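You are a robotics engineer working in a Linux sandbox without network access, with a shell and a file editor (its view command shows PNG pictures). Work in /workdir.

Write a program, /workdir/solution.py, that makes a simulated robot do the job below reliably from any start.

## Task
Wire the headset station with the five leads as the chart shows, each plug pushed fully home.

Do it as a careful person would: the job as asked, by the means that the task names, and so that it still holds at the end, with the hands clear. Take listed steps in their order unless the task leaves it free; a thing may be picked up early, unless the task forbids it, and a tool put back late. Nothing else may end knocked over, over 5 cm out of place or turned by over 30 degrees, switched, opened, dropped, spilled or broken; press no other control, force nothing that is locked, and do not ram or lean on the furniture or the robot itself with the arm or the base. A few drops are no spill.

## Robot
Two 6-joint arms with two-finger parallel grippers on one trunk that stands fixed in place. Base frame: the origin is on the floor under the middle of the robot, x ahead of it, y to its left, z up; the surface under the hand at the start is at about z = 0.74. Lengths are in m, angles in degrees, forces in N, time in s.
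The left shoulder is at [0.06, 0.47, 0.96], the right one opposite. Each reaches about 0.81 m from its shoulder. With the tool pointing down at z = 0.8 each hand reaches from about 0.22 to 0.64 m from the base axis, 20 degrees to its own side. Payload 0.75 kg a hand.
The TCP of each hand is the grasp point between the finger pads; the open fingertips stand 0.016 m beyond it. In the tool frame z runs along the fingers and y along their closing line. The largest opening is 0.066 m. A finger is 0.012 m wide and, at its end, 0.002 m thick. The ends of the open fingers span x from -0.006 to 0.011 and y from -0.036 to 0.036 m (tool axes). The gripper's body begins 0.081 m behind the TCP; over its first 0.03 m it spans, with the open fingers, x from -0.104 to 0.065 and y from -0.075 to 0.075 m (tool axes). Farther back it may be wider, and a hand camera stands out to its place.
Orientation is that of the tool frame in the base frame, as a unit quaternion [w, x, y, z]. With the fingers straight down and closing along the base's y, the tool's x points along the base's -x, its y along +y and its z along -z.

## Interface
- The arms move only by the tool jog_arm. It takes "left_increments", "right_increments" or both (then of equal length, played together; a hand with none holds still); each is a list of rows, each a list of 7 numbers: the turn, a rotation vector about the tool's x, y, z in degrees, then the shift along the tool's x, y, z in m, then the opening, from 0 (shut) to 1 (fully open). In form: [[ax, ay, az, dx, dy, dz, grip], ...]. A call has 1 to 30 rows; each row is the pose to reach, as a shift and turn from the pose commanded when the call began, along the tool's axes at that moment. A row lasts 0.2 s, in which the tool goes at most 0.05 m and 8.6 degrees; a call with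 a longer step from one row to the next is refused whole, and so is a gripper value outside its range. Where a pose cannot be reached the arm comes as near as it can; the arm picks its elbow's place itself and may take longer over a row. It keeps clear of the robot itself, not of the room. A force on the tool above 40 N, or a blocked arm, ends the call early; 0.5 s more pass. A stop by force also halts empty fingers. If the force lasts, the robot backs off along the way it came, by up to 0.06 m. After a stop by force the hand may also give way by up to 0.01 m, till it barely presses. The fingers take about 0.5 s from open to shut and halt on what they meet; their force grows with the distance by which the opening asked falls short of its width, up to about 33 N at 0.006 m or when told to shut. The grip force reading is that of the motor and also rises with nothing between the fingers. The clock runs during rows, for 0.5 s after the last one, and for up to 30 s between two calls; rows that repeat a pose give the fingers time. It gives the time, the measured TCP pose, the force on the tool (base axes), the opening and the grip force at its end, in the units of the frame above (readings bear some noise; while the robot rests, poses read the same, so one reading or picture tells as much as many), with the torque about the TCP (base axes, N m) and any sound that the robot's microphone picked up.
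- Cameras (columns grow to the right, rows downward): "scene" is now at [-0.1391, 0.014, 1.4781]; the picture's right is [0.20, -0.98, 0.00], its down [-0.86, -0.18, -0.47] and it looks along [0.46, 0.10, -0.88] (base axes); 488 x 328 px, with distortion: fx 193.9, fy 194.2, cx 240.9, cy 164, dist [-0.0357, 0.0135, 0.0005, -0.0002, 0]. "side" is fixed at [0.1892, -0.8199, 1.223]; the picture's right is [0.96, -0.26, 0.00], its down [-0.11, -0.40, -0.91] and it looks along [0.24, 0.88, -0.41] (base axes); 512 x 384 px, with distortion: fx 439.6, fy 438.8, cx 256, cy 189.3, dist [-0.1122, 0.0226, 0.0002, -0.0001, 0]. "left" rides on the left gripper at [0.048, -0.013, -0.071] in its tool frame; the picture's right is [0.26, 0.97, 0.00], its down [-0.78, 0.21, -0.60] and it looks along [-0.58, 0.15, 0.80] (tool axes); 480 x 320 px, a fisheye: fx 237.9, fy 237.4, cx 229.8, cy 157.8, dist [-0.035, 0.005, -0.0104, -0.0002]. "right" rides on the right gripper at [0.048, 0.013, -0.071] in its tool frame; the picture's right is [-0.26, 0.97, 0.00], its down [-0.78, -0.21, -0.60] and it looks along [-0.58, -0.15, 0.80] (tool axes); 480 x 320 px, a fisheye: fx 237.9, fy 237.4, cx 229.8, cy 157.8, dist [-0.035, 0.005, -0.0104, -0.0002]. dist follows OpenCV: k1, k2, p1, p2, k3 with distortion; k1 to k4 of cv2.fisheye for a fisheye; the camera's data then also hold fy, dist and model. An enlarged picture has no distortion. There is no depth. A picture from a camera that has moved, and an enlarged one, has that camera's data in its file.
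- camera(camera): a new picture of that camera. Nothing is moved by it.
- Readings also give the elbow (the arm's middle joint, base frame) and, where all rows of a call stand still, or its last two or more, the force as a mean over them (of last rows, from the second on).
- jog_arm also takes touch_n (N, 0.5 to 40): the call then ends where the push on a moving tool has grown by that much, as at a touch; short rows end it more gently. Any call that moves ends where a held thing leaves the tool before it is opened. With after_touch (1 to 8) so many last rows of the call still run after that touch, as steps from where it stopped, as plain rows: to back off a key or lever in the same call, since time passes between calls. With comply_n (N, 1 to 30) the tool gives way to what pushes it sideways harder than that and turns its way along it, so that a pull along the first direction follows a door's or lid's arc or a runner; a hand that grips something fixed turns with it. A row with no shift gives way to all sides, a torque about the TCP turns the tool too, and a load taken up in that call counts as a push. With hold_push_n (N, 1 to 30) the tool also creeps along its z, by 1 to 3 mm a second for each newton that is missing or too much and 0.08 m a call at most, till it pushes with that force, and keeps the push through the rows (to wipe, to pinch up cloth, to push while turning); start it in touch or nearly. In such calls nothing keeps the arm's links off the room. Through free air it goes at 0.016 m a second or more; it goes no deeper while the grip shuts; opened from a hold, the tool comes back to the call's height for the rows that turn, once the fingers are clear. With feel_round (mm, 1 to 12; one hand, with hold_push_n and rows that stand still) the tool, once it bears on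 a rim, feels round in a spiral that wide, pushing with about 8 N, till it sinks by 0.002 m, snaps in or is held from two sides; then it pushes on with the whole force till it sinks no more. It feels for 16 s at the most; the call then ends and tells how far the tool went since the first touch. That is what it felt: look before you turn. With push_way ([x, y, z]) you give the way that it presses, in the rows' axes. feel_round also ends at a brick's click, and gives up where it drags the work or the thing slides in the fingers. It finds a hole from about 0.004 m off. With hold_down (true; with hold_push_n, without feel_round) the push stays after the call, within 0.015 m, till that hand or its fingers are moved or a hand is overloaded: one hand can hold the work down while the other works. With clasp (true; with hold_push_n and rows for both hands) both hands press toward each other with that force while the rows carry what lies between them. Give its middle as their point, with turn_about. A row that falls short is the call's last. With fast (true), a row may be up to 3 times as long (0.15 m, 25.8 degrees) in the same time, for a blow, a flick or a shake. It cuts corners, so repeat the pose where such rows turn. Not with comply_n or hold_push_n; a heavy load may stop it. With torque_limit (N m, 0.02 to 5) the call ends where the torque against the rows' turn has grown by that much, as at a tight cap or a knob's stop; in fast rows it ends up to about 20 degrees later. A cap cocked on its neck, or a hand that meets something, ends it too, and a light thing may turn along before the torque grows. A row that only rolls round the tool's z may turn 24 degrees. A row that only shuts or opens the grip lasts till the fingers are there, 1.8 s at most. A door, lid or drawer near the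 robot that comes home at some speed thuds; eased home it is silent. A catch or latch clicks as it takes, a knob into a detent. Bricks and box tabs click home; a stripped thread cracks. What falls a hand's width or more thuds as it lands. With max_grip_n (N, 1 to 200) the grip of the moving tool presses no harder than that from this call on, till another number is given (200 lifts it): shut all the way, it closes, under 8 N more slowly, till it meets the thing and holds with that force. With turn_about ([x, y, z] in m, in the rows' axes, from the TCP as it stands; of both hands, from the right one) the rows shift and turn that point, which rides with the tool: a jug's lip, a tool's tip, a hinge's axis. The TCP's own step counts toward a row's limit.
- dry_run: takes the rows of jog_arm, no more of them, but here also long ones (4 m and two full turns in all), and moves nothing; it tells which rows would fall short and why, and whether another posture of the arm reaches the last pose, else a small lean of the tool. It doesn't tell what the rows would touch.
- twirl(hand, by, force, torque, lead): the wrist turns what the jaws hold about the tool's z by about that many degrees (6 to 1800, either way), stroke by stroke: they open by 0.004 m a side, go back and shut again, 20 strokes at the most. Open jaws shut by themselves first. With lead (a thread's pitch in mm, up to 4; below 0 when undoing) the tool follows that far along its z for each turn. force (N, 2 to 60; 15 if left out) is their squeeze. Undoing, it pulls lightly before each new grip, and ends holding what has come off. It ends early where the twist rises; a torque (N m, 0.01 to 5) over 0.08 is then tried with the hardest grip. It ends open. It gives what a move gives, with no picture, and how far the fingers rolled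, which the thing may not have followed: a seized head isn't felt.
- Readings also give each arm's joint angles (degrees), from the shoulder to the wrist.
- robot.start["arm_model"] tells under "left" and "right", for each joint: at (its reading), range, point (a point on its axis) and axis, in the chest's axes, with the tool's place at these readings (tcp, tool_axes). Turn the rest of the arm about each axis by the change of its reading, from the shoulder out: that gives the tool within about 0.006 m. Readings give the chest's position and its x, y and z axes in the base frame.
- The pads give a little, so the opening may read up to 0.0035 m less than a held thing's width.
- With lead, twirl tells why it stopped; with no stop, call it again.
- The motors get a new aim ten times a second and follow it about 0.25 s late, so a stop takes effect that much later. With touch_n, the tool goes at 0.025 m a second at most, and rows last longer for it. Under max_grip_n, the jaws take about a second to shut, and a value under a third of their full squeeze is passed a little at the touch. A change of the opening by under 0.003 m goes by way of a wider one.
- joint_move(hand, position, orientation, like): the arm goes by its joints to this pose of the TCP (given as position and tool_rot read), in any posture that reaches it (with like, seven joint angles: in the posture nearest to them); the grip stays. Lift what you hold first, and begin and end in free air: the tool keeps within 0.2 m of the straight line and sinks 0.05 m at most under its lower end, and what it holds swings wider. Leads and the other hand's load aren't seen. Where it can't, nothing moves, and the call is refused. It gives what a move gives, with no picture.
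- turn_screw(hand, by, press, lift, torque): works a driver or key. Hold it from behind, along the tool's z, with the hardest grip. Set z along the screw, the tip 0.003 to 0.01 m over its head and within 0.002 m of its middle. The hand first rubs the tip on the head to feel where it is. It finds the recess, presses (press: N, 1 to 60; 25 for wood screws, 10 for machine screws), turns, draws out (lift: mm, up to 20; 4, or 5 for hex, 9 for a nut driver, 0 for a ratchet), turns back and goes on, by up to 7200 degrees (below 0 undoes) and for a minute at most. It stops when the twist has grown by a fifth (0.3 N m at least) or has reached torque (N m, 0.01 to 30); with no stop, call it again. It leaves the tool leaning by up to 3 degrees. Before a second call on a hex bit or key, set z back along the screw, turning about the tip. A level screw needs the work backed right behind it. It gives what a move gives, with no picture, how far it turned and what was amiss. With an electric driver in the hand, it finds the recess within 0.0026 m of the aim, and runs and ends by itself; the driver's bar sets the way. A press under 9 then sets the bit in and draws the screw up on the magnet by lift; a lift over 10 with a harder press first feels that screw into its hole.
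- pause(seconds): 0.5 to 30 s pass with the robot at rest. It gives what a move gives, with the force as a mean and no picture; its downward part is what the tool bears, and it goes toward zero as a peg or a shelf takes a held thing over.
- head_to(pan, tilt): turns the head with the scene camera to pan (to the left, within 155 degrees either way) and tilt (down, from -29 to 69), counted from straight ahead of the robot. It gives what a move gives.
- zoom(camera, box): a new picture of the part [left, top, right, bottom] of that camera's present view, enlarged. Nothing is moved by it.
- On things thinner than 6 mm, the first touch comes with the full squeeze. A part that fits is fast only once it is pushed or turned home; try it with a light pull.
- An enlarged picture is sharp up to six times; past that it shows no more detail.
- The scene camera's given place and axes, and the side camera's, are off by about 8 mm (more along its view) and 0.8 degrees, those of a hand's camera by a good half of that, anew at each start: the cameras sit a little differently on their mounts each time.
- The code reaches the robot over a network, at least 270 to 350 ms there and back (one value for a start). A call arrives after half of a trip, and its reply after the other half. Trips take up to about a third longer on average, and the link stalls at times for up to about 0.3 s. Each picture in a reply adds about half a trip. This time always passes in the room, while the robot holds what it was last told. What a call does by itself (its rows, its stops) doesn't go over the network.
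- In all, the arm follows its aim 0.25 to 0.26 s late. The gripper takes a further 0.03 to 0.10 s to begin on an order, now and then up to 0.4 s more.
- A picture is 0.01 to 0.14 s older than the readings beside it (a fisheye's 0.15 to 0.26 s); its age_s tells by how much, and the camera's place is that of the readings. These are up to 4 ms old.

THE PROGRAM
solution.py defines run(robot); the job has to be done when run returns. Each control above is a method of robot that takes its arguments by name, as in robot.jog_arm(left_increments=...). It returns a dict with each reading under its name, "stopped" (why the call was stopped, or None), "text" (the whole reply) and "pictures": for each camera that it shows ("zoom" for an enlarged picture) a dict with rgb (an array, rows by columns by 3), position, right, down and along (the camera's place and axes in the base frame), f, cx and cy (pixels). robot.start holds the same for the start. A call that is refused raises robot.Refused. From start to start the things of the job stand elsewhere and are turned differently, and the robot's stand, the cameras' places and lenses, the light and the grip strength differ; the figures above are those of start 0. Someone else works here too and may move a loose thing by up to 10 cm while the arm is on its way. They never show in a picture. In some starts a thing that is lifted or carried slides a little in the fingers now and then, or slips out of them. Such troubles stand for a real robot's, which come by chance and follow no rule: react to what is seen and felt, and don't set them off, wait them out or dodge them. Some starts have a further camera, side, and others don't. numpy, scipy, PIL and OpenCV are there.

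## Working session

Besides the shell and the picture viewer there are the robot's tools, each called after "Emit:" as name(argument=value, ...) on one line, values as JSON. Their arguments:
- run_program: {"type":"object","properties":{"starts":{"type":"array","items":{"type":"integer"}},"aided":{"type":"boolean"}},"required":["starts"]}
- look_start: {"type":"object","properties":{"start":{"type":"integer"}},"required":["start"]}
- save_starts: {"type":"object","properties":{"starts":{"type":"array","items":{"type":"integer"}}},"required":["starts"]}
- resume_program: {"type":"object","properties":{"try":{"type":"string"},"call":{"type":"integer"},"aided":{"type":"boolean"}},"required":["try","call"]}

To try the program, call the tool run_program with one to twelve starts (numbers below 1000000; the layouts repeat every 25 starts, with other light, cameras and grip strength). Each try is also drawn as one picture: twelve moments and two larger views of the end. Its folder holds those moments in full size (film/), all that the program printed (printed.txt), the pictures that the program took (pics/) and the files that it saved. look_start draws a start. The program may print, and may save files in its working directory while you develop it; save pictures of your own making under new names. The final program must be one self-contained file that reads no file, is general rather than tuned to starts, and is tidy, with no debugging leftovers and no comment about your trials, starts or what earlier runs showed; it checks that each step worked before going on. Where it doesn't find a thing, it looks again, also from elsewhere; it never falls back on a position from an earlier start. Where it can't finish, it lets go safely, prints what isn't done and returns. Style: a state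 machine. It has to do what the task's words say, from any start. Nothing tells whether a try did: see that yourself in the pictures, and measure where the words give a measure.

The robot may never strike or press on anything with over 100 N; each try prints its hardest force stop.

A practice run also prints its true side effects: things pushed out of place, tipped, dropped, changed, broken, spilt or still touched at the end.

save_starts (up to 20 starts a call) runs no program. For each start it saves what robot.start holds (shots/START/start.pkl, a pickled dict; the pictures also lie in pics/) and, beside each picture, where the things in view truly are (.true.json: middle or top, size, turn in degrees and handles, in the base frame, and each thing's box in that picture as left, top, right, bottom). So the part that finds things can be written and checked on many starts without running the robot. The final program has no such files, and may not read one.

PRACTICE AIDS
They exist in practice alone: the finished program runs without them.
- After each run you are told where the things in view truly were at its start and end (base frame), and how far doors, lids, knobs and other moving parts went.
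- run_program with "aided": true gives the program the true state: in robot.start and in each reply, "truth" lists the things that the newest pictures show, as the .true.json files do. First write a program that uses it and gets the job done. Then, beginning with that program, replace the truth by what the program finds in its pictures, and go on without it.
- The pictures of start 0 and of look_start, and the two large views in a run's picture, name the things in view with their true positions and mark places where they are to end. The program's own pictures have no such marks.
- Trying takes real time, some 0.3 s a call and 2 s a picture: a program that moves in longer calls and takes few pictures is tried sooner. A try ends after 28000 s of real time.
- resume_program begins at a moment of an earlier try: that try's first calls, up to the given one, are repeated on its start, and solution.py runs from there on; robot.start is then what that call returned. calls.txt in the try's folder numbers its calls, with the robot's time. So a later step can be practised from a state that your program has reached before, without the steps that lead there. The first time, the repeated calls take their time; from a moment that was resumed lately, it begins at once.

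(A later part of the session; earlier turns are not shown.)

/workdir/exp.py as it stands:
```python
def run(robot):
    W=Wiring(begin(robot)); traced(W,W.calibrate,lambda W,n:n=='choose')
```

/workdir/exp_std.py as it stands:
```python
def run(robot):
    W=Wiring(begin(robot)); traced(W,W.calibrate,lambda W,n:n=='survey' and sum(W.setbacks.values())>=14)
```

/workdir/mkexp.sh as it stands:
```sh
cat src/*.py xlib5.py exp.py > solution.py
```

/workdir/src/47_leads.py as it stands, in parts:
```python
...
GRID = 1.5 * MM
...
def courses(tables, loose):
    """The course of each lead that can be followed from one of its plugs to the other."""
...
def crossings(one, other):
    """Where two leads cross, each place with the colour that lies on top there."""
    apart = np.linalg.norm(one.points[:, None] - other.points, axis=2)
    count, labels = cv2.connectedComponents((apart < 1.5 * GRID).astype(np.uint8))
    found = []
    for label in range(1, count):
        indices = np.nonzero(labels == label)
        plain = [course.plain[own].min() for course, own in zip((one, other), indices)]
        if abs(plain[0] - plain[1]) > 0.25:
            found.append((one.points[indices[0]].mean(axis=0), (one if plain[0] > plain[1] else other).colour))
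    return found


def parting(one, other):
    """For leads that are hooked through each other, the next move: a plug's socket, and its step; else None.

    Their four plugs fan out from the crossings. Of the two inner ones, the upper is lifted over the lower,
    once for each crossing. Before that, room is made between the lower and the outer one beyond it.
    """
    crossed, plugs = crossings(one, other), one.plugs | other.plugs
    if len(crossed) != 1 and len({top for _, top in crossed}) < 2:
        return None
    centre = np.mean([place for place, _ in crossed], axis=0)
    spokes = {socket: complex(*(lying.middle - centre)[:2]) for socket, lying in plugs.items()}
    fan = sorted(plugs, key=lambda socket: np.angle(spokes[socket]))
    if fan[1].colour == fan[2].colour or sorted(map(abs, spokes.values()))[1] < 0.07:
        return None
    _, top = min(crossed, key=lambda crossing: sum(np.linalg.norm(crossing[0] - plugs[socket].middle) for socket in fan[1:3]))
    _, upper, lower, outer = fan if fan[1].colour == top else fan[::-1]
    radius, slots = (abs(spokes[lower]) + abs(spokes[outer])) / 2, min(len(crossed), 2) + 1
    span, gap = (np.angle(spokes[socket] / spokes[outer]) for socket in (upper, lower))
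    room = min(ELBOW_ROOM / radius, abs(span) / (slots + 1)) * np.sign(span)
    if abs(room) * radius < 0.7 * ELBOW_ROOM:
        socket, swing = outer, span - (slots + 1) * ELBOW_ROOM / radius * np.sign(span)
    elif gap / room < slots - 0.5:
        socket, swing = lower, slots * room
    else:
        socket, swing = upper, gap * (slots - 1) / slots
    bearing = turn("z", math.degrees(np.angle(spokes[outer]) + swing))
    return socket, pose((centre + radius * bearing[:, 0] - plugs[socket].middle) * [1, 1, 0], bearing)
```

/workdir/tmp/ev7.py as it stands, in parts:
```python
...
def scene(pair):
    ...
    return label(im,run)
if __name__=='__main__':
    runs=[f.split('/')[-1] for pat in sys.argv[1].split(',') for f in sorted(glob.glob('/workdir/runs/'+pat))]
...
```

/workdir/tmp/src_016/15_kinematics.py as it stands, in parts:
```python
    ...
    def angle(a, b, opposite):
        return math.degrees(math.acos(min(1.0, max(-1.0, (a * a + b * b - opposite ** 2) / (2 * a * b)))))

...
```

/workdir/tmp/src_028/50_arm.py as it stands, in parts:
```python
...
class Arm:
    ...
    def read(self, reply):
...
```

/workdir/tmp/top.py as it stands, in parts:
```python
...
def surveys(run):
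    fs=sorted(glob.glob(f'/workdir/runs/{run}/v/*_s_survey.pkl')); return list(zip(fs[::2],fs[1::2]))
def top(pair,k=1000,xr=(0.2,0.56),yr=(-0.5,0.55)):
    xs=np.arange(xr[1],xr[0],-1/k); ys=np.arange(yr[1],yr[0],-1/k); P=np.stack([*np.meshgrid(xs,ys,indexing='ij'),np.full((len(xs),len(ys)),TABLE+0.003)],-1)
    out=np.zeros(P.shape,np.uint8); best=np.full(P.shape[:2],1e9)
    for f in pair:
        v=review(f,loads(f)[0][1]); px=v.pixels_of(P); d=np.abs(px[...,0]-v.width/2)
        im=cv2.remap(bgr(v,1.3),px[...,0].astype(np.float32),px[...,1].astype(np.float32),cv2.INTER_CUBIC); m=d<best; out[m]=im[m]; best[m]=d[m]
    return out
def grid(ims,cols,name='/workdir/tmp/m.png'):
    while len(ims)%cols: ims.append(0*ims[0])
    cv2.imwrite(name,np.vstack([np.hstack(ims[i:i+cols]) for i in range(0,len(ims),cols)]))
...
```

View /workdir/tmp/m.png

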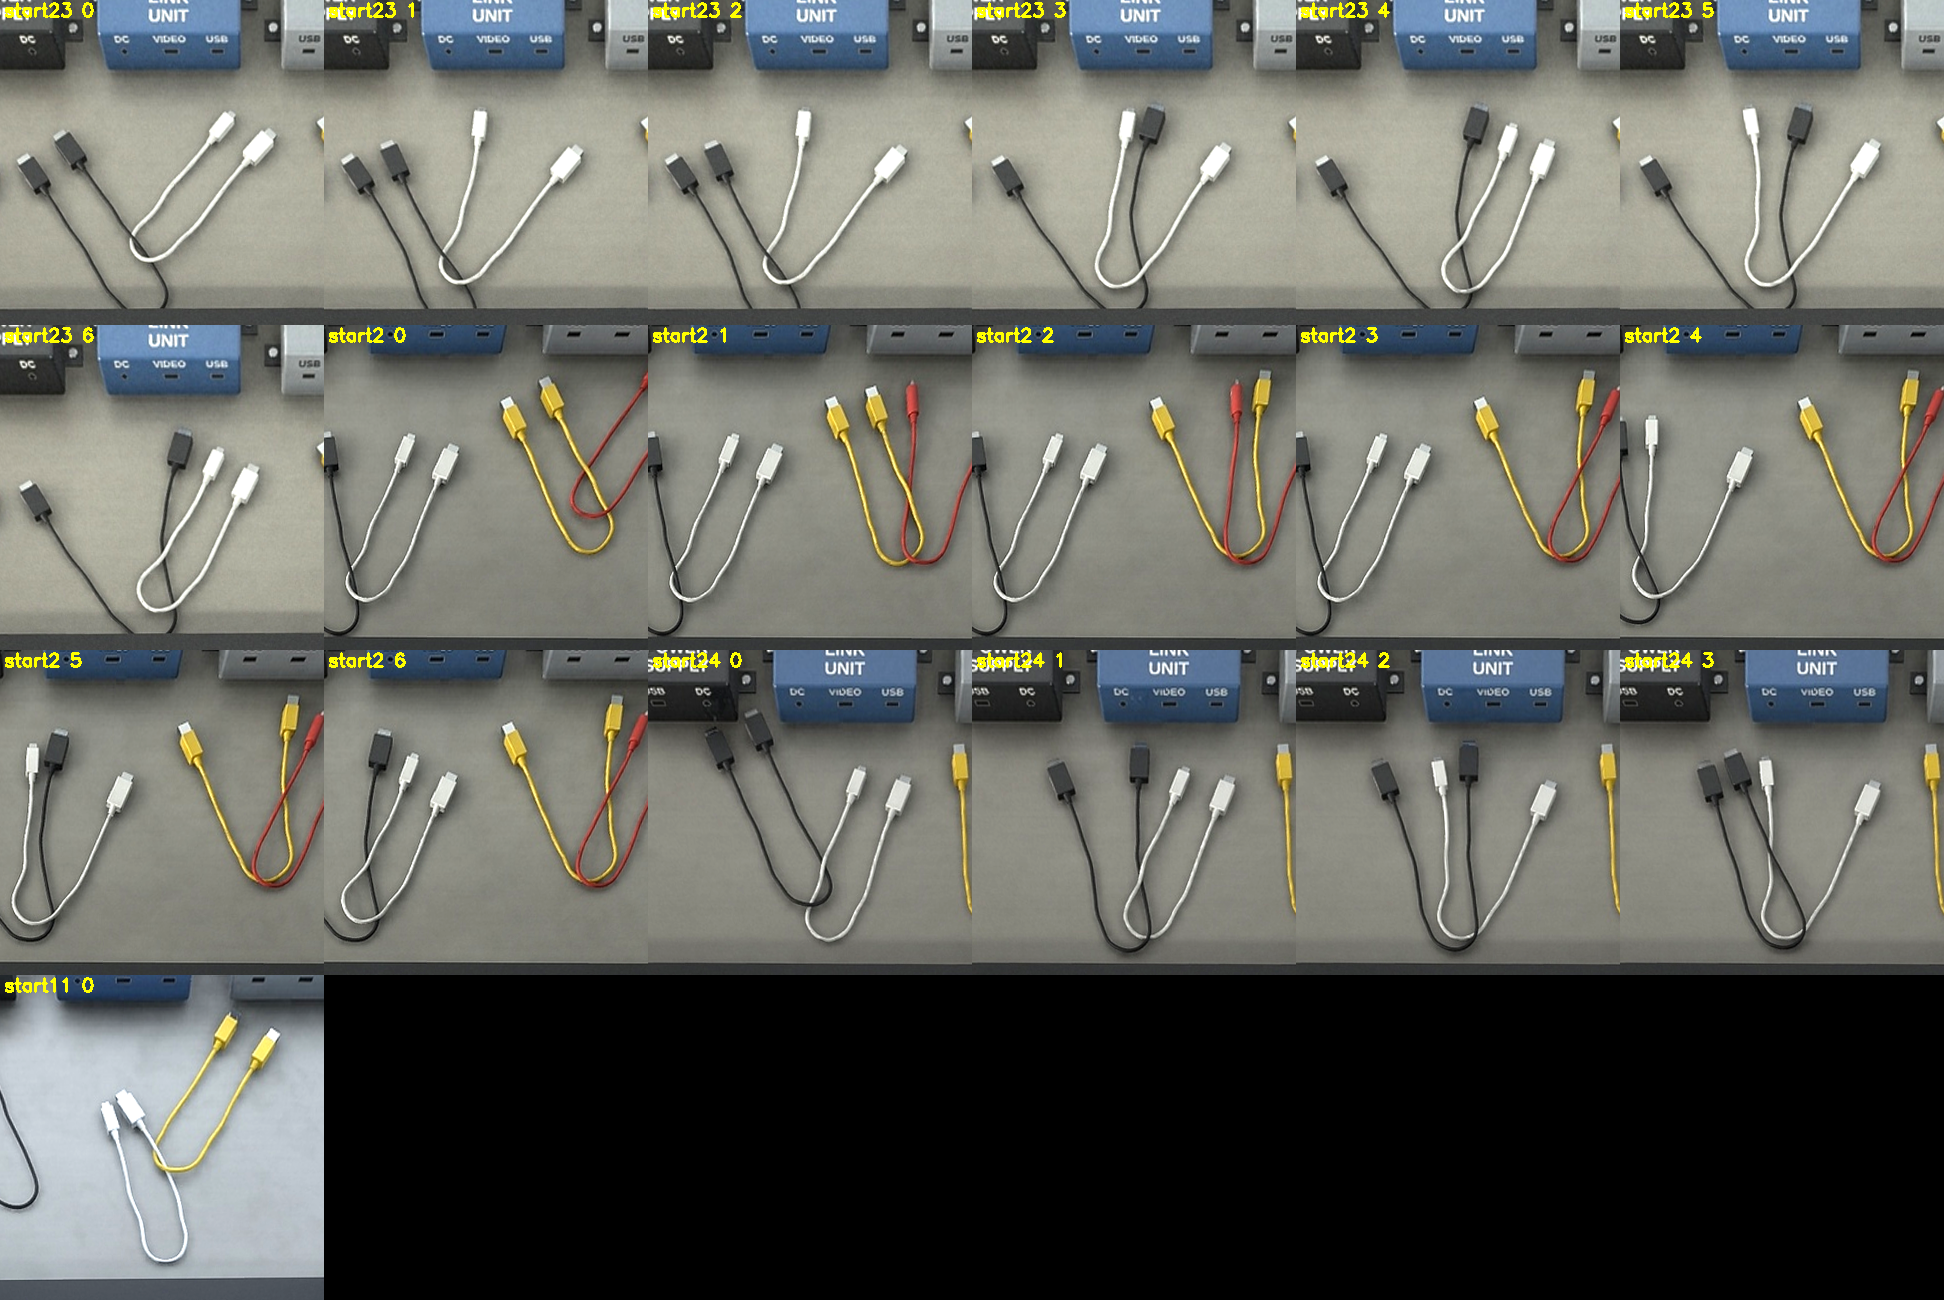

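```bash
cd /workdir; python3 - <<'E'
p='src/47_leads.py'; s=open(p).read()
s=s.replace(''' or sorted(map(abs, spokes.values()))[1] < 0.07:''',':')
s=s.replace('''    span, gap = (np.angle(''','''    if radius < 0.07:
        return None
    span, gap = (np.angle(''')
open(p,'w').write(s)
E
cat > tmp/d2.py <<'E'
import sys; sys.path.insert(0,'/workdir/tmp')
from ev7 import *
def one(arg):
    run,k=arg; pair=surveys(run)[k]; W,tabs,loose=scene(pair); C=courses(tabs,loose); ims=[]
    for A,B in itertools.combinations(C,2):
        apart = np.linalg.norm(A.points[:, None] - B.points, axis=2)
        count, labels = cv2.connectedComponents((apart < 1.5 * GRID).astype(np.uint8))
        for l in range(1,count):
            ia,ib=np.nonzero(labels==l); p=A.points[ia].mean(0)
            im=top(pair,4000,(p[0]-0.02,p[0]+0.02),(p[1]-0.02,p[1]+0.02))[:159,:159].copy()
            t='%s%.2f %s%.2f'%(A.colour[0],A.plain[ia].min(),B.colour[0],B.plain[ib].min())
            cv2.putText(im,t,(2,14),0,0.5,(0,255,0),1); cv2.putText(im,run[9:]+' '+str(k),(2,154),0,0.5,(0,255,0),1); ims.append(im)
    return ims
if __name__=='__main__':
    args=[(r,k) for r in ('029_start23','029_start2','029_start24','029_start11') for k in range(len(surveys(r)))]+[(r,0) for r in '027_start0 021_start3 025_start10 026_start22'.split()]
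    with Pool(2) as p: ims=sum(p.map(one,args,1),[])
    grid(ims,12)
E
export OMP_NUM_THREADS=1 OPENBLAS_NUM_THREADS=1; time python3 tmp/d2.py
```

```text
real	1m17.390s
user	2m14.229s
sys	0m14.185s
```

View /workdir/tmp/m.png

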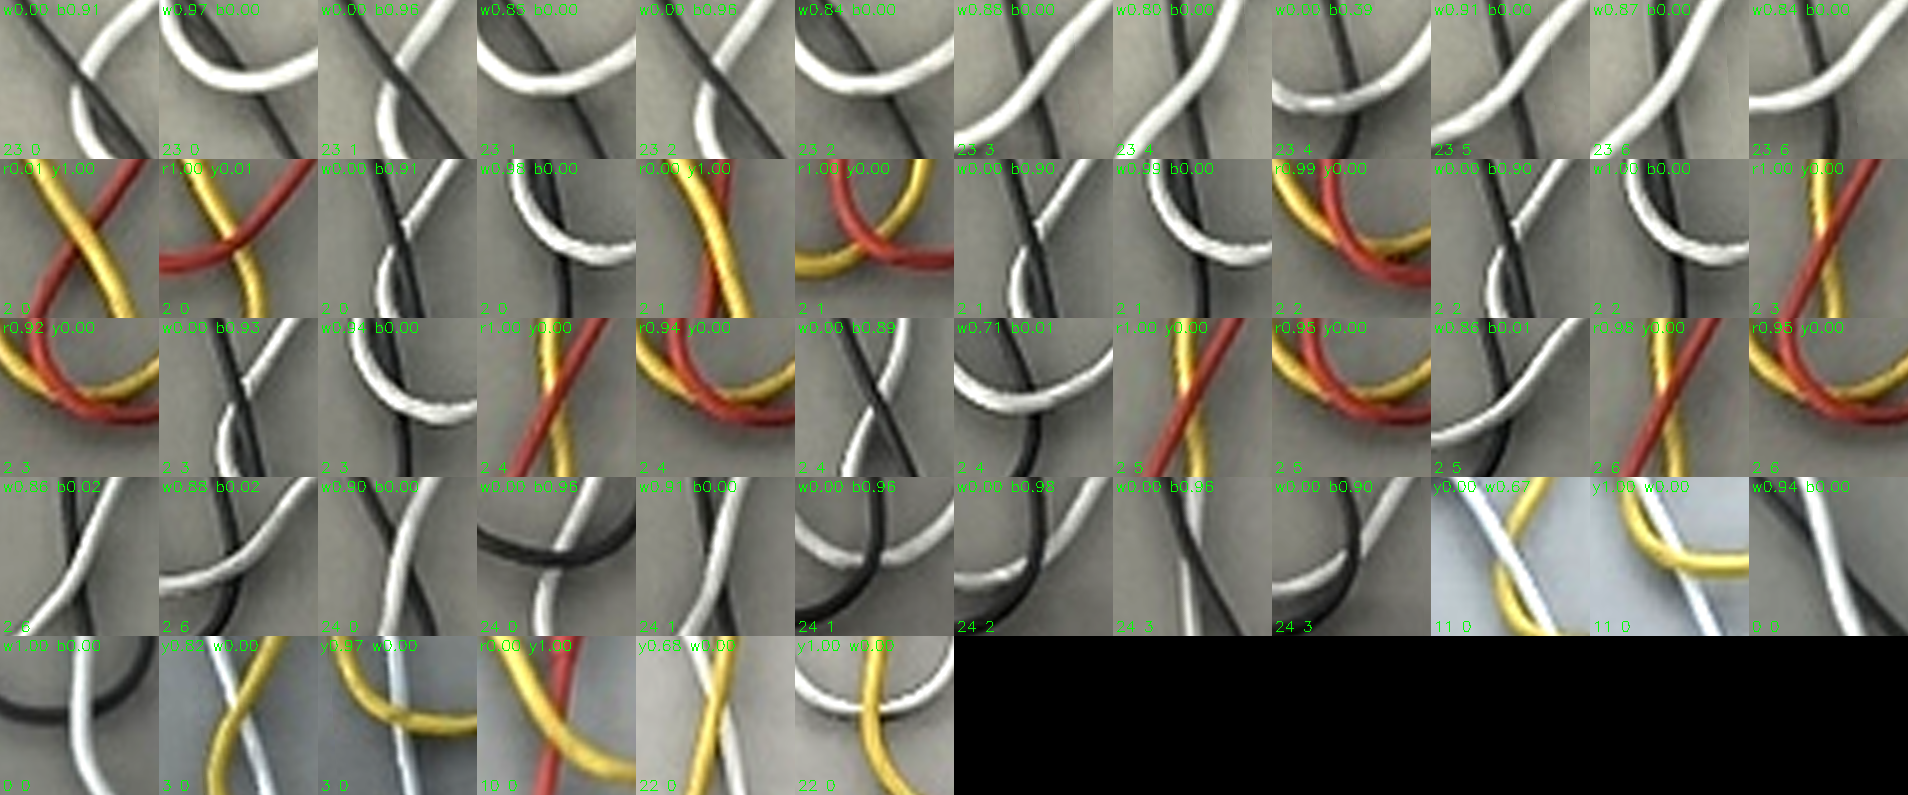

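```bash
cd /workdir; python3 - <<'E'
p='src/47_leads.py'; s=open(p).read()
old=s[s.index('        plain = [course.plain[own].min()'):s.index('def parting')]
new='''        plain = {course.colour: course.plain[own].min() for course, own in zip((one, other), indices)}
        if min(plain.values()) < 0.4:
            top = max(plain, key=lambda colour: plain[colour] + 0.5 * (colour == "white"))
            found.append((one.points[indices[0]].mean(axis=0), top))
    return found


'''
s=s.replace(old,new).replace('"""Where two leads cross, each place with the colour that lies on top there."""','"""Where two leads cross, each place with the colour that lies on top there. White shows poorly in shade."""')
open(p,'w').write(s)
E
cp exp_std.py exp.py; sh mkexp.sh
```

```text
(no output)
```

Emit:
run_program(starts=[23,2,11,24,48,27], aided=true)

```text
start 23: the program ran to its end; ended at 1737 s after 667 calls; force stops 0; side effects: none; picture: runs/030_start23/film.png
truly, at the start (base frame, m): white lead middle [0.329, 0.082, 0.744]; white plug middle [0.418, 0.038, 0.744], turned -130.0 degrees; white plug middle [0.395, -0.003, 0.745], turned -132.0 degrees; red lead middle [0.3, -0.281, 0.743]; red plug middle [0.376, -0.209, 0.746], turned -60.0 degrees; red plug middle [0.4, -0.251, 0.746], turned -60.0 degrees; black lead middle [0.282, 0.159, 0.743]; black plug middle [0.365, 0.244, 0.745], turned -56.0 degrees; black plug middle [0.392, 0.204, 0.746], turned -55.0 degrees; blue lead middle [0.26, 0.344, 0.743]; blue plug middle [0.365, 0.348, 0.745], turned -101.0 degrees; blue plug middle [0.355, 0.301, 0.745], turned -101.0 degrees; yellow lead middle [0.339, -0.168, 0.743]; yellow plug middle [0.406, -0.087, 0.746], turned -53.0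 degrees; yellow plug middle [0.435, -0.125, 0.746], turned -52.0 degrees; wiring chart middle [0.734, -0.001, 0.873], turned -87.0 degrees
truly, at the end (base frame, m): white lead middle [0.371, 0.347, 0.756]; white plug middle [0.469, 0.404, 0.768], turned -87.0 degrees; white plug middle [0.468, 0.291, 0.769], turned -90.0 degrees; red lead middle [0.379, 0.191, 0.758]; red plug middle [0.47, 0.14, 0.769], turned -91.0 degrees; red plug middle [0.47, 0.239, 0.769], turned -90.0 degrees; black lead middle [0.362, -0.005, 0.753]; black plug middle [0.469, 0.09, 0.768], turned -90.0 degrees; black plug middle [0.468, -0.108, 0.768], turned -97.0 degrees; blue lead middle [0.44, -0.041, 0.758]; blue plug middle [0.469, 0.04, 0.769], turned -89.0 degrees; blue plug middle [0.468, -0.058, 0.769], turned -90.0 degrees; yellow lead middle [0.374, -0.221, 0.755]; yellow plug middle [0.472, -0.162, 0.768], turned -90.0 degrees; yellow plug middle [0.473, -0.28, 0.768], turned -90.0 degrees
blue lead, mini computer USB: the fingers have not shut on the plug alone
blue lead, mini computer USB: the fingers have not shut on the plug alone
blue lead, mini computer USB: the fingers have not shut on the plug alone
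blue lead, mini computer USB: the plug is to be drawn out by its lead
blue lead, mini computer USB: the fingers have not shut on the plug alone
blue lead, mini computer USB: the fingers have not shut on the plug alone
blue lead, mini computer USB: the fingers have not shut on the plug alone
blue lead, mini computer USB: the plug is to be drawn out by its lead
blue lead, link unit USB: the plug has come out of its socket
blue lead, mini computer USB: the fingers have not shut on the plug alone
blue lead, mini computer USB: the fingers have not shut on the plug alone

start 2: the program ran to its end; ended at 1584 s after 577 calls; force stops 0; side effects: none; picture: runs/030_start2/film.png
truly, at the start (base frame, m): white lead middle [0.322, -0.01, 0.744]; white plug middle [0.423, -0.027, 0.744], turned -112.0 degrees; white plug middle [0.408, -0.073, 0.745], turned -114.0 degrees; red lead middle [0.415, -0.265, 0.744]; red plug middle [0.513, -0.304, 0.746], turned -125.0 degrees; red plug middle [0.486, -0.342, 0.746], turned -127.0 degrees; black lead middle [0.303, 0.06, 0.744]; black plug middle [0.417, 0.104, 0.745], turned -79.0 degrees; black plug middle [0.42, 0.059, 0.745], turned -81.0 degrees; blue lead middle [0.356, 0.176, 0.743]; blue plug middle [0.451, 0.222, 0.745], turned -77.0 degrees; blue plug middle [0.462, 0.175, 0.745], turned -77.0 degrees; yellow lead middle [0.378, -0.215, 0.744]; yellow plug middle [0.458, -0.148, 0.746], turned -63.0 degrees; yellow plug middle [0.481, -0.19, 0.747], turned -65.0 degrees; wiring chart middle [0.793, -0.081, 0.873], turned -86.0 degrees
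truly, at the end (base frame, m): white lead middle [0.421, 0.196, 0.756]; white plug middle [0.519, 0.254, 0.768], turned -86.0 degrees; white plug middle [0.519, 0.141, 0.769], turned -90.0 degrees; red lead middle [0.42, 0.04, 0.755]; red plug middle [0.52, 0.089, 0.769], turned -90.0 degrees; red plug middle [0.52, -0.01, 0.768], turned -90.0 degrees; black lead middle [0.428, -0.159, 0.757]; black plug middle [0.518, -0.259, 0.768], turned -93.0 degrees; black plug middle [0.518, -0.061, 0.767], turned -89.0 degrees; blue lead middle [0.419, -0.156, 0.754]; blue plug middle [0.519, -0.11, 0.768], turned -90.0 degrees; blue plug middle [0.518, -0.207, 0.768], turned -94.0 degrees; yellow lead middle [0.423, -0.371, 0.755]; yellow plug middle [0.522, -0.312, 0.768], turned -89.0 degrees; yellow plug middle [0.522, -0.43, 0.768], turned -91.0 degrees
white lead, charger INPUT: the fingers have not shut on the plug alone
black lead, mini computer VIDEO: the fingers don't get down beside the plug
black lead, link unit VIDEO: the fingers don't get down beside the plug
black lead, link unit VIDEO: the fingers don't get down beside the plug

start 11: the program ran to its end; ended at 1498 s after 548 calls; force stops 0; side effects: none; picture: runs/030_start11/film.png
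truly, at the start (base frame, m): white lead middle [0.308, -0.042, 0.743]; white plug middle [0.396, 0.005, 0.744], turned -73.0 degrees; white plug middle [0.408, -0.018, 0.746], turned -58.0 degrees; red lead middle [0.376, -0.404, 0.743]; red plug middle [0.456, -0.336, 0.746], turned -63.0 degrees; red plug middle [0.478, -0.379, 0.746], turned -63.0 degrees; black lead middle [0.38, 0.137, 0.743]; black plug middle [0.48, 0.202, 0.745], turned -69.0 degrees; black plug middle [0.497, 0.157, 0.745], turned -69.0 degrees; blue lead middle [0.4, 0.29, 0.743]; blue plug middle [0.504, 0.301, 0.745], turned -97.0 degrees; blue plug middle [0.498, 0.253, 0.745], turned -97.0 degrees; yellow lead middle [0.398, -0.092, 0.745]; yellow plug middle [0.496, -0.126, 0.746], turned -121.0 degrees; yellow plug middle [0.473, -0.168, 0.746], turned -123.0 degrees
truly, at the end (base frame, m): white lead middle [0.489, 0.276, 0.755]; white plug middle [0.519, 0.305, 0.77], turned -90.0 degrees; white plug middle [0.519, 0.192, 0.768], turned -92.0 degrees; red lead middle [0.428, 0.09, 0.759]; red plug middle [0.52, 0.04, 0.769], turned -90.0 degrees; red plug middle [0.52, 0.139, 0.768], turned -90.0 degrees; black lead middle [0.412, -0.111, 0.755]; black plug middle [0.518, -0.011, 0.768], turned -88.0 degrees; black plug middle [0.519, -0.21, 0.769], turned -91.0 degrees; blue lead middle [0.428, -0.109, 0.758]; blue plug middle [0.518, -0.157, 0.769], turned -92.0 degrees; blue plug middle [0.518, -0.06, 0.769], turned -90.0 degrees; yellow lead middle [0.424, -0.321, 0.755]; yellow plug middle [0.523, -0.262, 0.768], turned -90.0 degrees; yellow plug middle [0.523, -0.38, 0.768], turned -90.0 degrees
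white lead, power supply USB: the fingers have not shut on the plug alone
white lead, power supply USB: the fingers don't get down beside the plug

start 24: the program ran to its end; ended at 1303 s after 488 calls; force stops 0; side effects: none; picture: runs/030_start24/film.png
truly, at the start (base frame, m): white lead middle [0.312, 0.041, 0.743]; white plug middle [0.414, 0.029, 0.745], turned -110.0 degrees; white plug middle [0.4, -0.018, 0.745], turned -112.0 degrees; red lead middle [0.279, -0.199, 0.743]; red plug middle [0.383, -0.183, 0.746], turned -95.0 degrees; red plug middle [0.379, -0.231, 0.746], turned -95.0 degrees; black lead middle [0.356, 0.108, 0.744]; black plug middle [0.451, 0.18, 0.745], turned -64.0 degrees; black plug middle [0.472, 0.137, 0.745], turned -66.0 degrees; blue lead middle [0.287, 0.369, 0.743]; blue plug middle [0.391, 0.351, 0.745], turned -113.0 degrees; blue plug middle [0.372, 0.307, 0.745], turned -113.0 degrees; yellow lead middle [0.333, -0.119, 0.743]; yellow plug middle [0.432, -0.086, 0.746], turned -85.0 degrees; yellow plug middle [0.437, -0.133, 0.746], turned -85.0 degrees; wiring chart middle [0.739, -0.016, 0.873], turned -88.0 degrees
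truly, at the end (base frame, m): white lead middle [0.371, 0.297, 0.757]; white plug middle [0.469, 0.354, 0.768], turned -88.0 degrees; white plug middle [0.469, 0.241, 0.769], turned -90.0 degrees; red lead middle [0.379, 0.141, 0.757]; red plug middle [0.47, 0.09, 0.769], turned -90.0 degrees; red plug middle [0.47, 0.189, 0.769], turned -89.0 degrees; black lead middle [0.38, -0.058, 0.756]; black plug middle [0.468, -0.159, 0.768], turned -91.0 degrees; black plug middle [0.469, 0.04, 0.768], turned -89.0 degrees; blue lead middle [0.372, -0.068, 0.763]; blue plug middle [0.469, -0.01, 0.768], turned -89.0 degrees; blue plug middle [0.469, -0.108, 0.768], turned -90.0 degrees; yellow lead middle [0.373, -0.272, 0.755]; yellow plug middle [0.472, -0.212, 0.768], turned -90.0 degrees; yellow plug middle [0.472, -0.33, 0.769], turned -89.0 degrees

start 48: the program ran to its end; ended at 1276 s after 479 calls; force stops 0; side effects: none; picture: runs/030_start48/film.png
truly, at the start (base frame, m): white lead middle [0.329, 0.082, 0.744]; white plug middle [0.418, 0.038, 0.744], turned -130.0 degrees; white plug middle [0.395, -0.003, 0.745], turned -132.0 degrees; red lead middle [0.3, -0.281, 0.743]; red plug middle [0.376, -0.209, 0.746], turned -60.0 degrees; red plug middle [0.4, -0.251, 0.746], turned -60.0 degrees; black lead middle [0.282, 0.159, 0.743]; black plug middle [0.365, 0.244, 0.745], turned -56.0 degrees; black plug middle [0.392, 0.204, 0.746], turned -55.0 degrees; blue lead middle [0.26, 0.344, 0.743]; blue plug middle [0.365, 0.348, 0.745], turned -101.0 degrees; blue plug middle [0.355, 0.301, 0.745], turned -101.0 degrees; yellow lead middle [0.339, -0.168, 0.743]; yellow plug middle [0.406, -0.087, 0.746], turned -53.0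 degrees; yellow plug middle [0.435, -0.125, 0.746], turned -52.0 degrees; wiring chart middle [0.734, -0.001, 0.873], turned -87.0 degrees
truly, at the end (base frame, m): white lead middle [0.37, 0.346, 0.757]; white plug middle [0.469, 0.404, 0.768], turned -85.0 degrees; white plug middle [0.468, 0.291, 0.769], turned -91.0 degrees; red lead middle [0.382, 0.17, 0.77]; red plug middle [0.47, 0.14, 0.768], turned -89.0 degrees; red plug middle [0.469, 0.239, 0.769], turned -93.0 degrees; black lead middle [0.363, -0.01, 0.755]; black plug middle [0.469, 0.089, 0.768], turned -89.0 degrees; black plug middle [0.469, -0.109, 0.768], turned -92.0 degrees; blue lead middle [0.376, -0.009, 0.756]; blue plug middle [0.468, -0.058, 0.768], turned -90.0 degrees; blue plug middle [0.469, 0.04, 0.768], turned -90.0 degrees; yellow lead middle [0.374, -0.221, 0.756]; yellow plug middle [0.472, -0.162, 0.769], turned -90.0 degrees; yellow plug middle [0.473, -0.28, 0.768], turned -90.0 degrees
white lead, charger INPUT: the fingers don't get down beside the plug

start 27: the program ran to its end; ended at 2235 s after 755 calls; force stops 0; side effects: none; picture: runs/030_start27/film.png
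truly, at the start (base frame, m): white lead middle [0.322, -0.01, 0.744]; white plug middle [0.423, -0.027, 0.744], turned -112.0 degrees; white plug middle [0.408, -0.073, 0.745], turned -114.0 degrees; red lead middle [0.415, -0.265, 0.744]; red plug middle [0.513, -0.304, 0.746], turned -125.0 degrees; red plug middle [0.486, -0.342, 0.746], turned -127.0 degrees; black lead middle [0.303, 0.06, 0.744]; black plug middle [0.417, 0.104, 0.745], turned -79.0 degrees; black plug middle [0.42, 0.059, 0.745], turned -81.0 degrees; blue lead middle [0.356, 0.176, 0.743]; blue plug middle [0.451, 0.222, 0.745], turned -77.0 degrees; blue plug middle [0.462, 0.175, 0.745], turned -77.0 degrees; yellow lead middle [0.378, -0.215, 0.744]; yellow plug middle [0.458, -0.148, 0.746], turned -63.0 degrees; yellow plug middle [0.481, -0.19, 0.747], turned -65.0 degrees
truly, at the end (base frame, m): white lead middle [0.405, 0.02, 0.757]; white plug middle [0.338, -0.016, 0.745], turned -70.0 degrees; white plug middle [0.518, 0.138, 0.768], turned -82.0 degrees; red lead middle [0.421, 0.04, 0.754]; red plug middle [0.52, 0.089, 0.768], turned -90.0 degrees; red plug middle [0.52, -0.01, 0.768], turned -90.0 degrees; black lead middle [0.39, -0.123, 0.758]; black plug middle [0.517, -0.256, 0.768], turned -101.0 degrees; black plug middle [0.363, -0.026, 0.753], turned -84.0 degrees; blue lead middle [0.418, -0.161, 0.755]; blue plug middle [0.518, -0.111, 0.768], turned -88.0 degrees; blue plug middle [0.519, -0.208, 0.768], turned -90.0 degrees; yellow lead middle [0.423, -0.371, 0.755]; yellow plug middle [0.522, -0.312, 0.768], turned -90.0 degrees; yellow plug middle [0.522, -0.43, 0.768], turned -90.0 degrees
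black lead, mini computer VIDEO: the fingers have not shut on the plug alone
black lead, mini computer VIDEO: the fingers don't get down beside the plug
white lead, charger INPUT: the plug has swivelled in the fingers
white lead, charger INPUT: the plug is no longer to be seen
white lead, charger INPUT: the plug is no longer to be seen
white lead, charger INPUT: the plug is no longer to be seen
white lead, charger INPUT: the plug is to be drawn out by its lead
black lead, link unit VIDEO: no such plug where it seemed to lie
black lead, link unit VIDEO: the fingers don't get down beside the plug
black lead, link unit VIDEO: the plug is no longer to be seen
white lead, charger INPUT: the plug is no longer to be seen
white lead, charger INPUT: the plug is no longer to be seen
white lead, charger INPUT: no such plug where it seemed to lie
```

```bash
cd /workdir; cp -r src tmp/src_030; grep -E "cross|sight_socket|!!|END|>>|order" runs/030_start27/out.txt | grep -v snap | cut -c1-200 | awk '!/cross/ || !/None/'; python3 tmp/top.py 030_start27 0 24 -0.45 0.35
```

```text
     cross red yellow [('yellow', [397.0, -233.0]), ('red', [351.0, -257.0])] MOVE ('red lead, power supply DC', array([12.8, 76.4]), 6)
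     cross white black [('black', [286.0, 29.0]), ('white', [255.0, 22.0])] MOVE ('white lead, charger INPUT', array([14.7, 54. ]), 0)
[24 t54 r46] sight_socket red lead, power supply DC Hold(side='right', tilt=12, back=1.65) cost 2.00 spot [ 499.6 -230.8] lying [ 514.7 -313.   745.9] -30
     cross red yellow [('yellow', [368.0, -234.0]), ('red', [301.0, -239.0])] MOVE ('yellow lead, router LAN', array([ 18.8, -72.2]), -12)
     cross white black [('black', [286.0, 29.0]), ('white', [255.0, 21.0])] MOVE ('white lead, charger INPUT', array([14.5, 53.6]), 0)
[39 t99 r91] sight_socket yellow lead, router LAN Hold(side='right', tilt=12, back=0.55) cost 0.90 spot [ 488.4 -269.8] lying [ 469.2 -190.4  746.4] 18
     cross red yellow [('red', [301.0, -246.0])] MOVE ('red lead, power supply DC', array([-11.1, -60.2]), -16)
     cross white black [('black', [287.0, 29.0]), ('white', [255.0, 21.0])] MOVE ('white lead, charger INPUT', array([14.5, 53.6]), 0)
[54 t142 r139] sight_socket red lead, power supply DC Hold(side='right', tilt=12, back=0.55) cost 1.34 spot [ 477.1 -297.4] lying [ 488.7 -231.4  745.9] 6
     cross white black [('black', [286.0, 29.0]), ('white', [255.0, 22.0])] MOVE ('white lead, charger INPUT', array([14.6, 53.6]), 0)
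[69 t186 r196] sight_socket white lead, charger INPUT Hold(side='left', tilt=24, back=0.55) cost 1.04 spot [443.6  23.8] lying [427.7 -35.4 744.4] -24
     cross white black [('black', [301.0, 34.0]), ('white', [257.0, 14.0])] MOVE ('black lead, mini computer VIDEO', array([  2. , -72.1]), -13)
[84 t234 r248] sight_socket black lead, mini computer VIDEO Hold(side='left', tilt=21, back=1.65) cost 1.21 spot [446.7 -14.1] lying [445.   63.3 745.6] 6
!! black lead, mini computer VIDEO: the fingers have not shut on the plug alone
     cross white black [('black', [302.0, 34.0]), ('white', [257.0, 14.0])] MOVE ('black lead, mini computer VIDEO', array([  4.2, -72.2]), -13)
[96 t274 r293] sight_socket black lead, mini computer VIDEO Hold(side='left', tilt=21, back=1.65) cost 1.20 spot [447.7 -14.3] lying [443.8  63.2 745.6] 6
!! black lead, mini computer VIDEO: the fingers don't get down beside the plug
     cross white black [('black', [304.0, 34.0]), ('white', [257.0, 14.0])] MOVE ('black lead, mini computer VIDEO', array([  4.8, -79.3]), -13)
[108 t315 r328] sight_socket black lead, mini computer VIDEO Hold(side='left', tilt=21, back=1.65) cost 1.27 spot [447.8 -14.3] lying [443.1  72.  745.6] 12
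     order ('red', 'yellow', 'blue', 'white', 'black')
[123 t362 r386] sight_socket black lead, link unit VIDEO Hold(side='left', tilt=21, back=0.55) cost 2.12 spot [330. 110.] lying [438.2  72.7 745.6] 18 WAY red
     order ('yellow', 'blue', 'white', 'black', 'red')
[139 t421 r433] sight_socket red lead, link unit DC Hold(side='right', tilt=6, back=1.65) cost 2.25 spot [ 465. -490.] lying [ 463.7 -331.   745.9] -18 WAY yellow
     order ('yellow', 'blue', 'white', 'black', 'red')
[154 t464 r482] sight_socket red lead, power supply DC Hold(side='right', tilt=6, back=0.55) cost 1.91 spot [ 435. -520.] lying [ 477.7 -293.2  745.9] 24 WAY yellow
     order ('yellow', 'blue', 'white', 'black', 'red')
[169 t512 r521] sight_socket red lead, link unit DC Hold(side='right', tilt=24, back=0.55) cost 2.10 spot [ 330. -340.] lying [ 418.8 -324.   745.9] -66 WAY yellow
     order ('yellow', 'blue', 'white', 'red', 'black')
[184 t558 r559] sight_socket yellow lead, router LAN Hold(side='right', tilt=15, back=0.55) cost 0.85 spot None lying [ 481.3 -260.2  746.4] -6
     order ('yellow', 'blue', 'white', 'red', 'black')
[216 t637 r618] sight_socket yellow lead, mini computer LAN Hold(side='right', tilt=12, back=0.75) cost 0.51 spot None lying [ 417.8 -236.8  746.4] 66
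     order ('blue', 'white', 'red', 'black')
[245 t712 r678] sight_socket blue lead, mini computer USB Hold(side='left', tilt=21, back=0.55) cost 2.23 spot [375. -40.] lying [468.2 175.3 744.9] 12
     order ('blue', 'white', 'red', 'black')
[260 t758 r723] sight_socket blue lead, mini computer USB Hold(side='right', tilt=15, back=0.55) cost 0.86 spot None lying [365.4 -34.7 744.9] -54
     order ('white', 'black', 'blue', 'red')
[286 t830 r787] sight_socket blue lead, link unit USB Hold(side='right', tilt=21, back=0.55) cost 0.58 spot None lying [339.5  55.2 744.9] 96
     order ('white', 'red', 'black')
[316 t912 r861] sight_socket white lead, charger INPUT Hold(side='left', tilt=21, back=0.55) cost 0.71 spot None lying [427.7  -6.2 744.4] 6
!! white lead, charger INPUT: the plug has swivelled in the fingers
     order ('red', 'black', 'white')
[384 t1080 r1123] sight_socket black lead, link unit VIDEO Hold(side='left', tilt=21, back=0.75) cost 1.57 spot [375. 290.] lying [408.2 257.2 745.6] 60 WAY white
     order ('white', 'red', 'black')
[400 t1130 r1182] sight_socket white lead, power supply USB Hold(side='left', tilt=21, back=0.75) cost 0.58 spot None lying [385.9 -61.9 744.9] -90
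     order ('white', 'red', 'black')
[426 t1197 r1240] sight_socket white lead, charger INPUT Hold(side='left', tilt=18, back=0.55) cost 0.92 spot None lying [369.4 328.2 744.4] 90
!! white lead, charger INPUT: the plug is no longer to be seen
     order ('red', 'black', 'white')
[438 t1231 r1265] sight_socket white lead, charger INPUT Hold(side='left', tilt=9, back=0.75) cost 1.36 spot None lying [369.4 328.2 744.4] 90
!! white lead, charger INPUT: the plug is no longer to be seen
     order ('red', 'black', 'white')
[447 t1260 r1291] sight_socket white lead, charger INPUT Hold(side='left', tilt=33, back=0.75) cost 1.77 spot None lying [369.4 328.2 744.4] 90
!! white lead, charger INPUT: the plug is no longer to be seen
     order ('red', 'black', 'white')
!! white lead, charger INPUT: the plug is to be drawn out by its lead
     order ('red', 'black', 'white')
[468 t1318 r1350] sight_socket red lead, power supply DC Hold(side='right', tilt=18, back=0.55) cost 1.34 spot [375.  65.] lying [431.2 -42.8 745.9] 42
     order ('black', 'white', 'red')
[483 t1357 r1388] sight_socket red lead, power supply DC Hold(side='left', tilt=21, back=0.55) cost 0.29 spot None lying [361.5  62.6 745.9] 48
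     order ('red', 'black', 'white')
[513 t1428 r1464] sight_socket red lead, link unit DC Hold(side='right', tilt=30, back=0.75) cost 1.66 spot None lying [ 337.1 -132.6  745.9] -90
     order ('black', 'white')
[545 t1509 r1542] sight_socket black lead, mini computer VIDEO Hold(side='left', tilt=24, back=0.55) cost 1.82 spot [375. -85.] lying [372.9 264.7 745.6] -108
     order ('white', 'black')
[561 t1563 r1611] sight_socket black lead, mini computer VIDEO Hold(side='right', tilt=18, back=0.75) cost 1.49 spot None lying [365.5 -56.4 745.6] -30
     order ('white', 'black')
[588 t1637 r1707] sight_socket black lead, link unit VIDEO Hold(side='right', tilt=24, back=0.55) cost 0.69 spot None lying [ 350.5 -133.6  745.6] -156
     order ('white', 'black')
[607 t1697 r1777] sight_socket black lead, link unit VIDEO Hold(side='right', tilt=24, back=0.55) cost 0.57 spot None lying [370.5 -59.7 745.6] 114
     order ('white', 'black')
[624 t1749 r1834] sight_socket black lead, link unit VIDEO Hold(side='right', tilt=21, back=0.55) cost 0.87 spot None lying [341.6 -90.9 745.6] 90
     order ('white', 'black')
[640 t1799 r1889] sight_socket black lead, link unit VIDEO Hold(side='right', tilt=18, back=0.55) cost 0.57 spot None lying [443.6 -78.6 745.6] 42
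     order ('white', 'black')
[656 t1845 r1938] sight_socket black lead, link unit VIDEO Hold(side='right', tilt=24, back=0.55) cost 0.56 spot None lying [395.2 -91.7 745.6] 90
!! black lead, link unit VIDEO: no such plug where it seemed to lie
     order ('white', 'black')
[661 t1869 r1958] sight_socket black lead, link unit VIDEO Hold(side='right', tilt=18, back=0.75) cost 2.09 spot None lying [395.3 -78.5 745.6] 168
!! black lead, link unit VIDEO: the fingers don't get down beside the plug
     order ('white', 'black')
[675 t1919 r1995] sight_socket black lead, link unit VIDEO Hold(side='right', tilt=18, back=0.55) cost 0.69 spot None lying [426.5 -78.9 745.6] 54
!! black lead, link unit VIDEO: the plug is no longer to be seen
     order ('white', 'black')
[686 t1961 r2025] sight_socket white lead, charger INPUT Hold(side='right', tilt=9, back=0.75) cost 4.14 spot [375. -55.] lying [ 386.3 -147.   744.4] -162
!! white lead, charger INPUT: the plug is no longer to be seen
     order ('white', 'black')
[697 t2006 r2056] sight_socket white lead, charger INPUT Hold(side='right', tilt=12, back=0.75) cost 4.24 spot [375. -55.] lying [ 386.7 -147.5  744.4] -162
!! white lead, charger INPUT: the plug is no longer to be seen
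     order ('white', 'black')
[708 t2052 r2086] sight_socket white lead, charger INPUT Hold(side='right', tilt=12, back=0.75) cost 4.15 spot [375. -55.] lying [ 386.3 -147.   744.4] -162
     order ('white', 'black')
[725 t2115 r2158] sight_socket white lead, charger INPUT Hold(side='left', tilt=3, back=0.75) cost 2.31 spot None lying [377.9 -30.4 744.4] 36
[730 t2136 r2170] sight_socket white lead, charger INPUT Hold(side='right', tilt=18, back=0.55) cost 4.87 spot [330. -25.] lying [392.9 -29.3 743.1] 41
[733 t2150 r2179] sight_socket white lead, charger INPUT Hold(side='left', tilt=15, back=0.55) cost 3.07 spot None lying [391.4 -23.7 733.3] 34
!! white lead, charger INPUT: no such plug where it seemed to lie
     order ('white', 'black')
[739 t2173 r2199] sight_socket white lead, charger INPUT Hold(side='left', tilt=3, back=0.75) cost 2.47 spot None lying [377.4 -31.3 744.4] 36
[741 t2186 r2208] sight_socket white lead, charger INPUT Hold(side='right', tilt=9, back=1.27) cost 5.13 spot [360. 155.] lying [393.8 -28.2 739.1] 38 TIPPED
END 755 2235.0 2264.3625288009644
```

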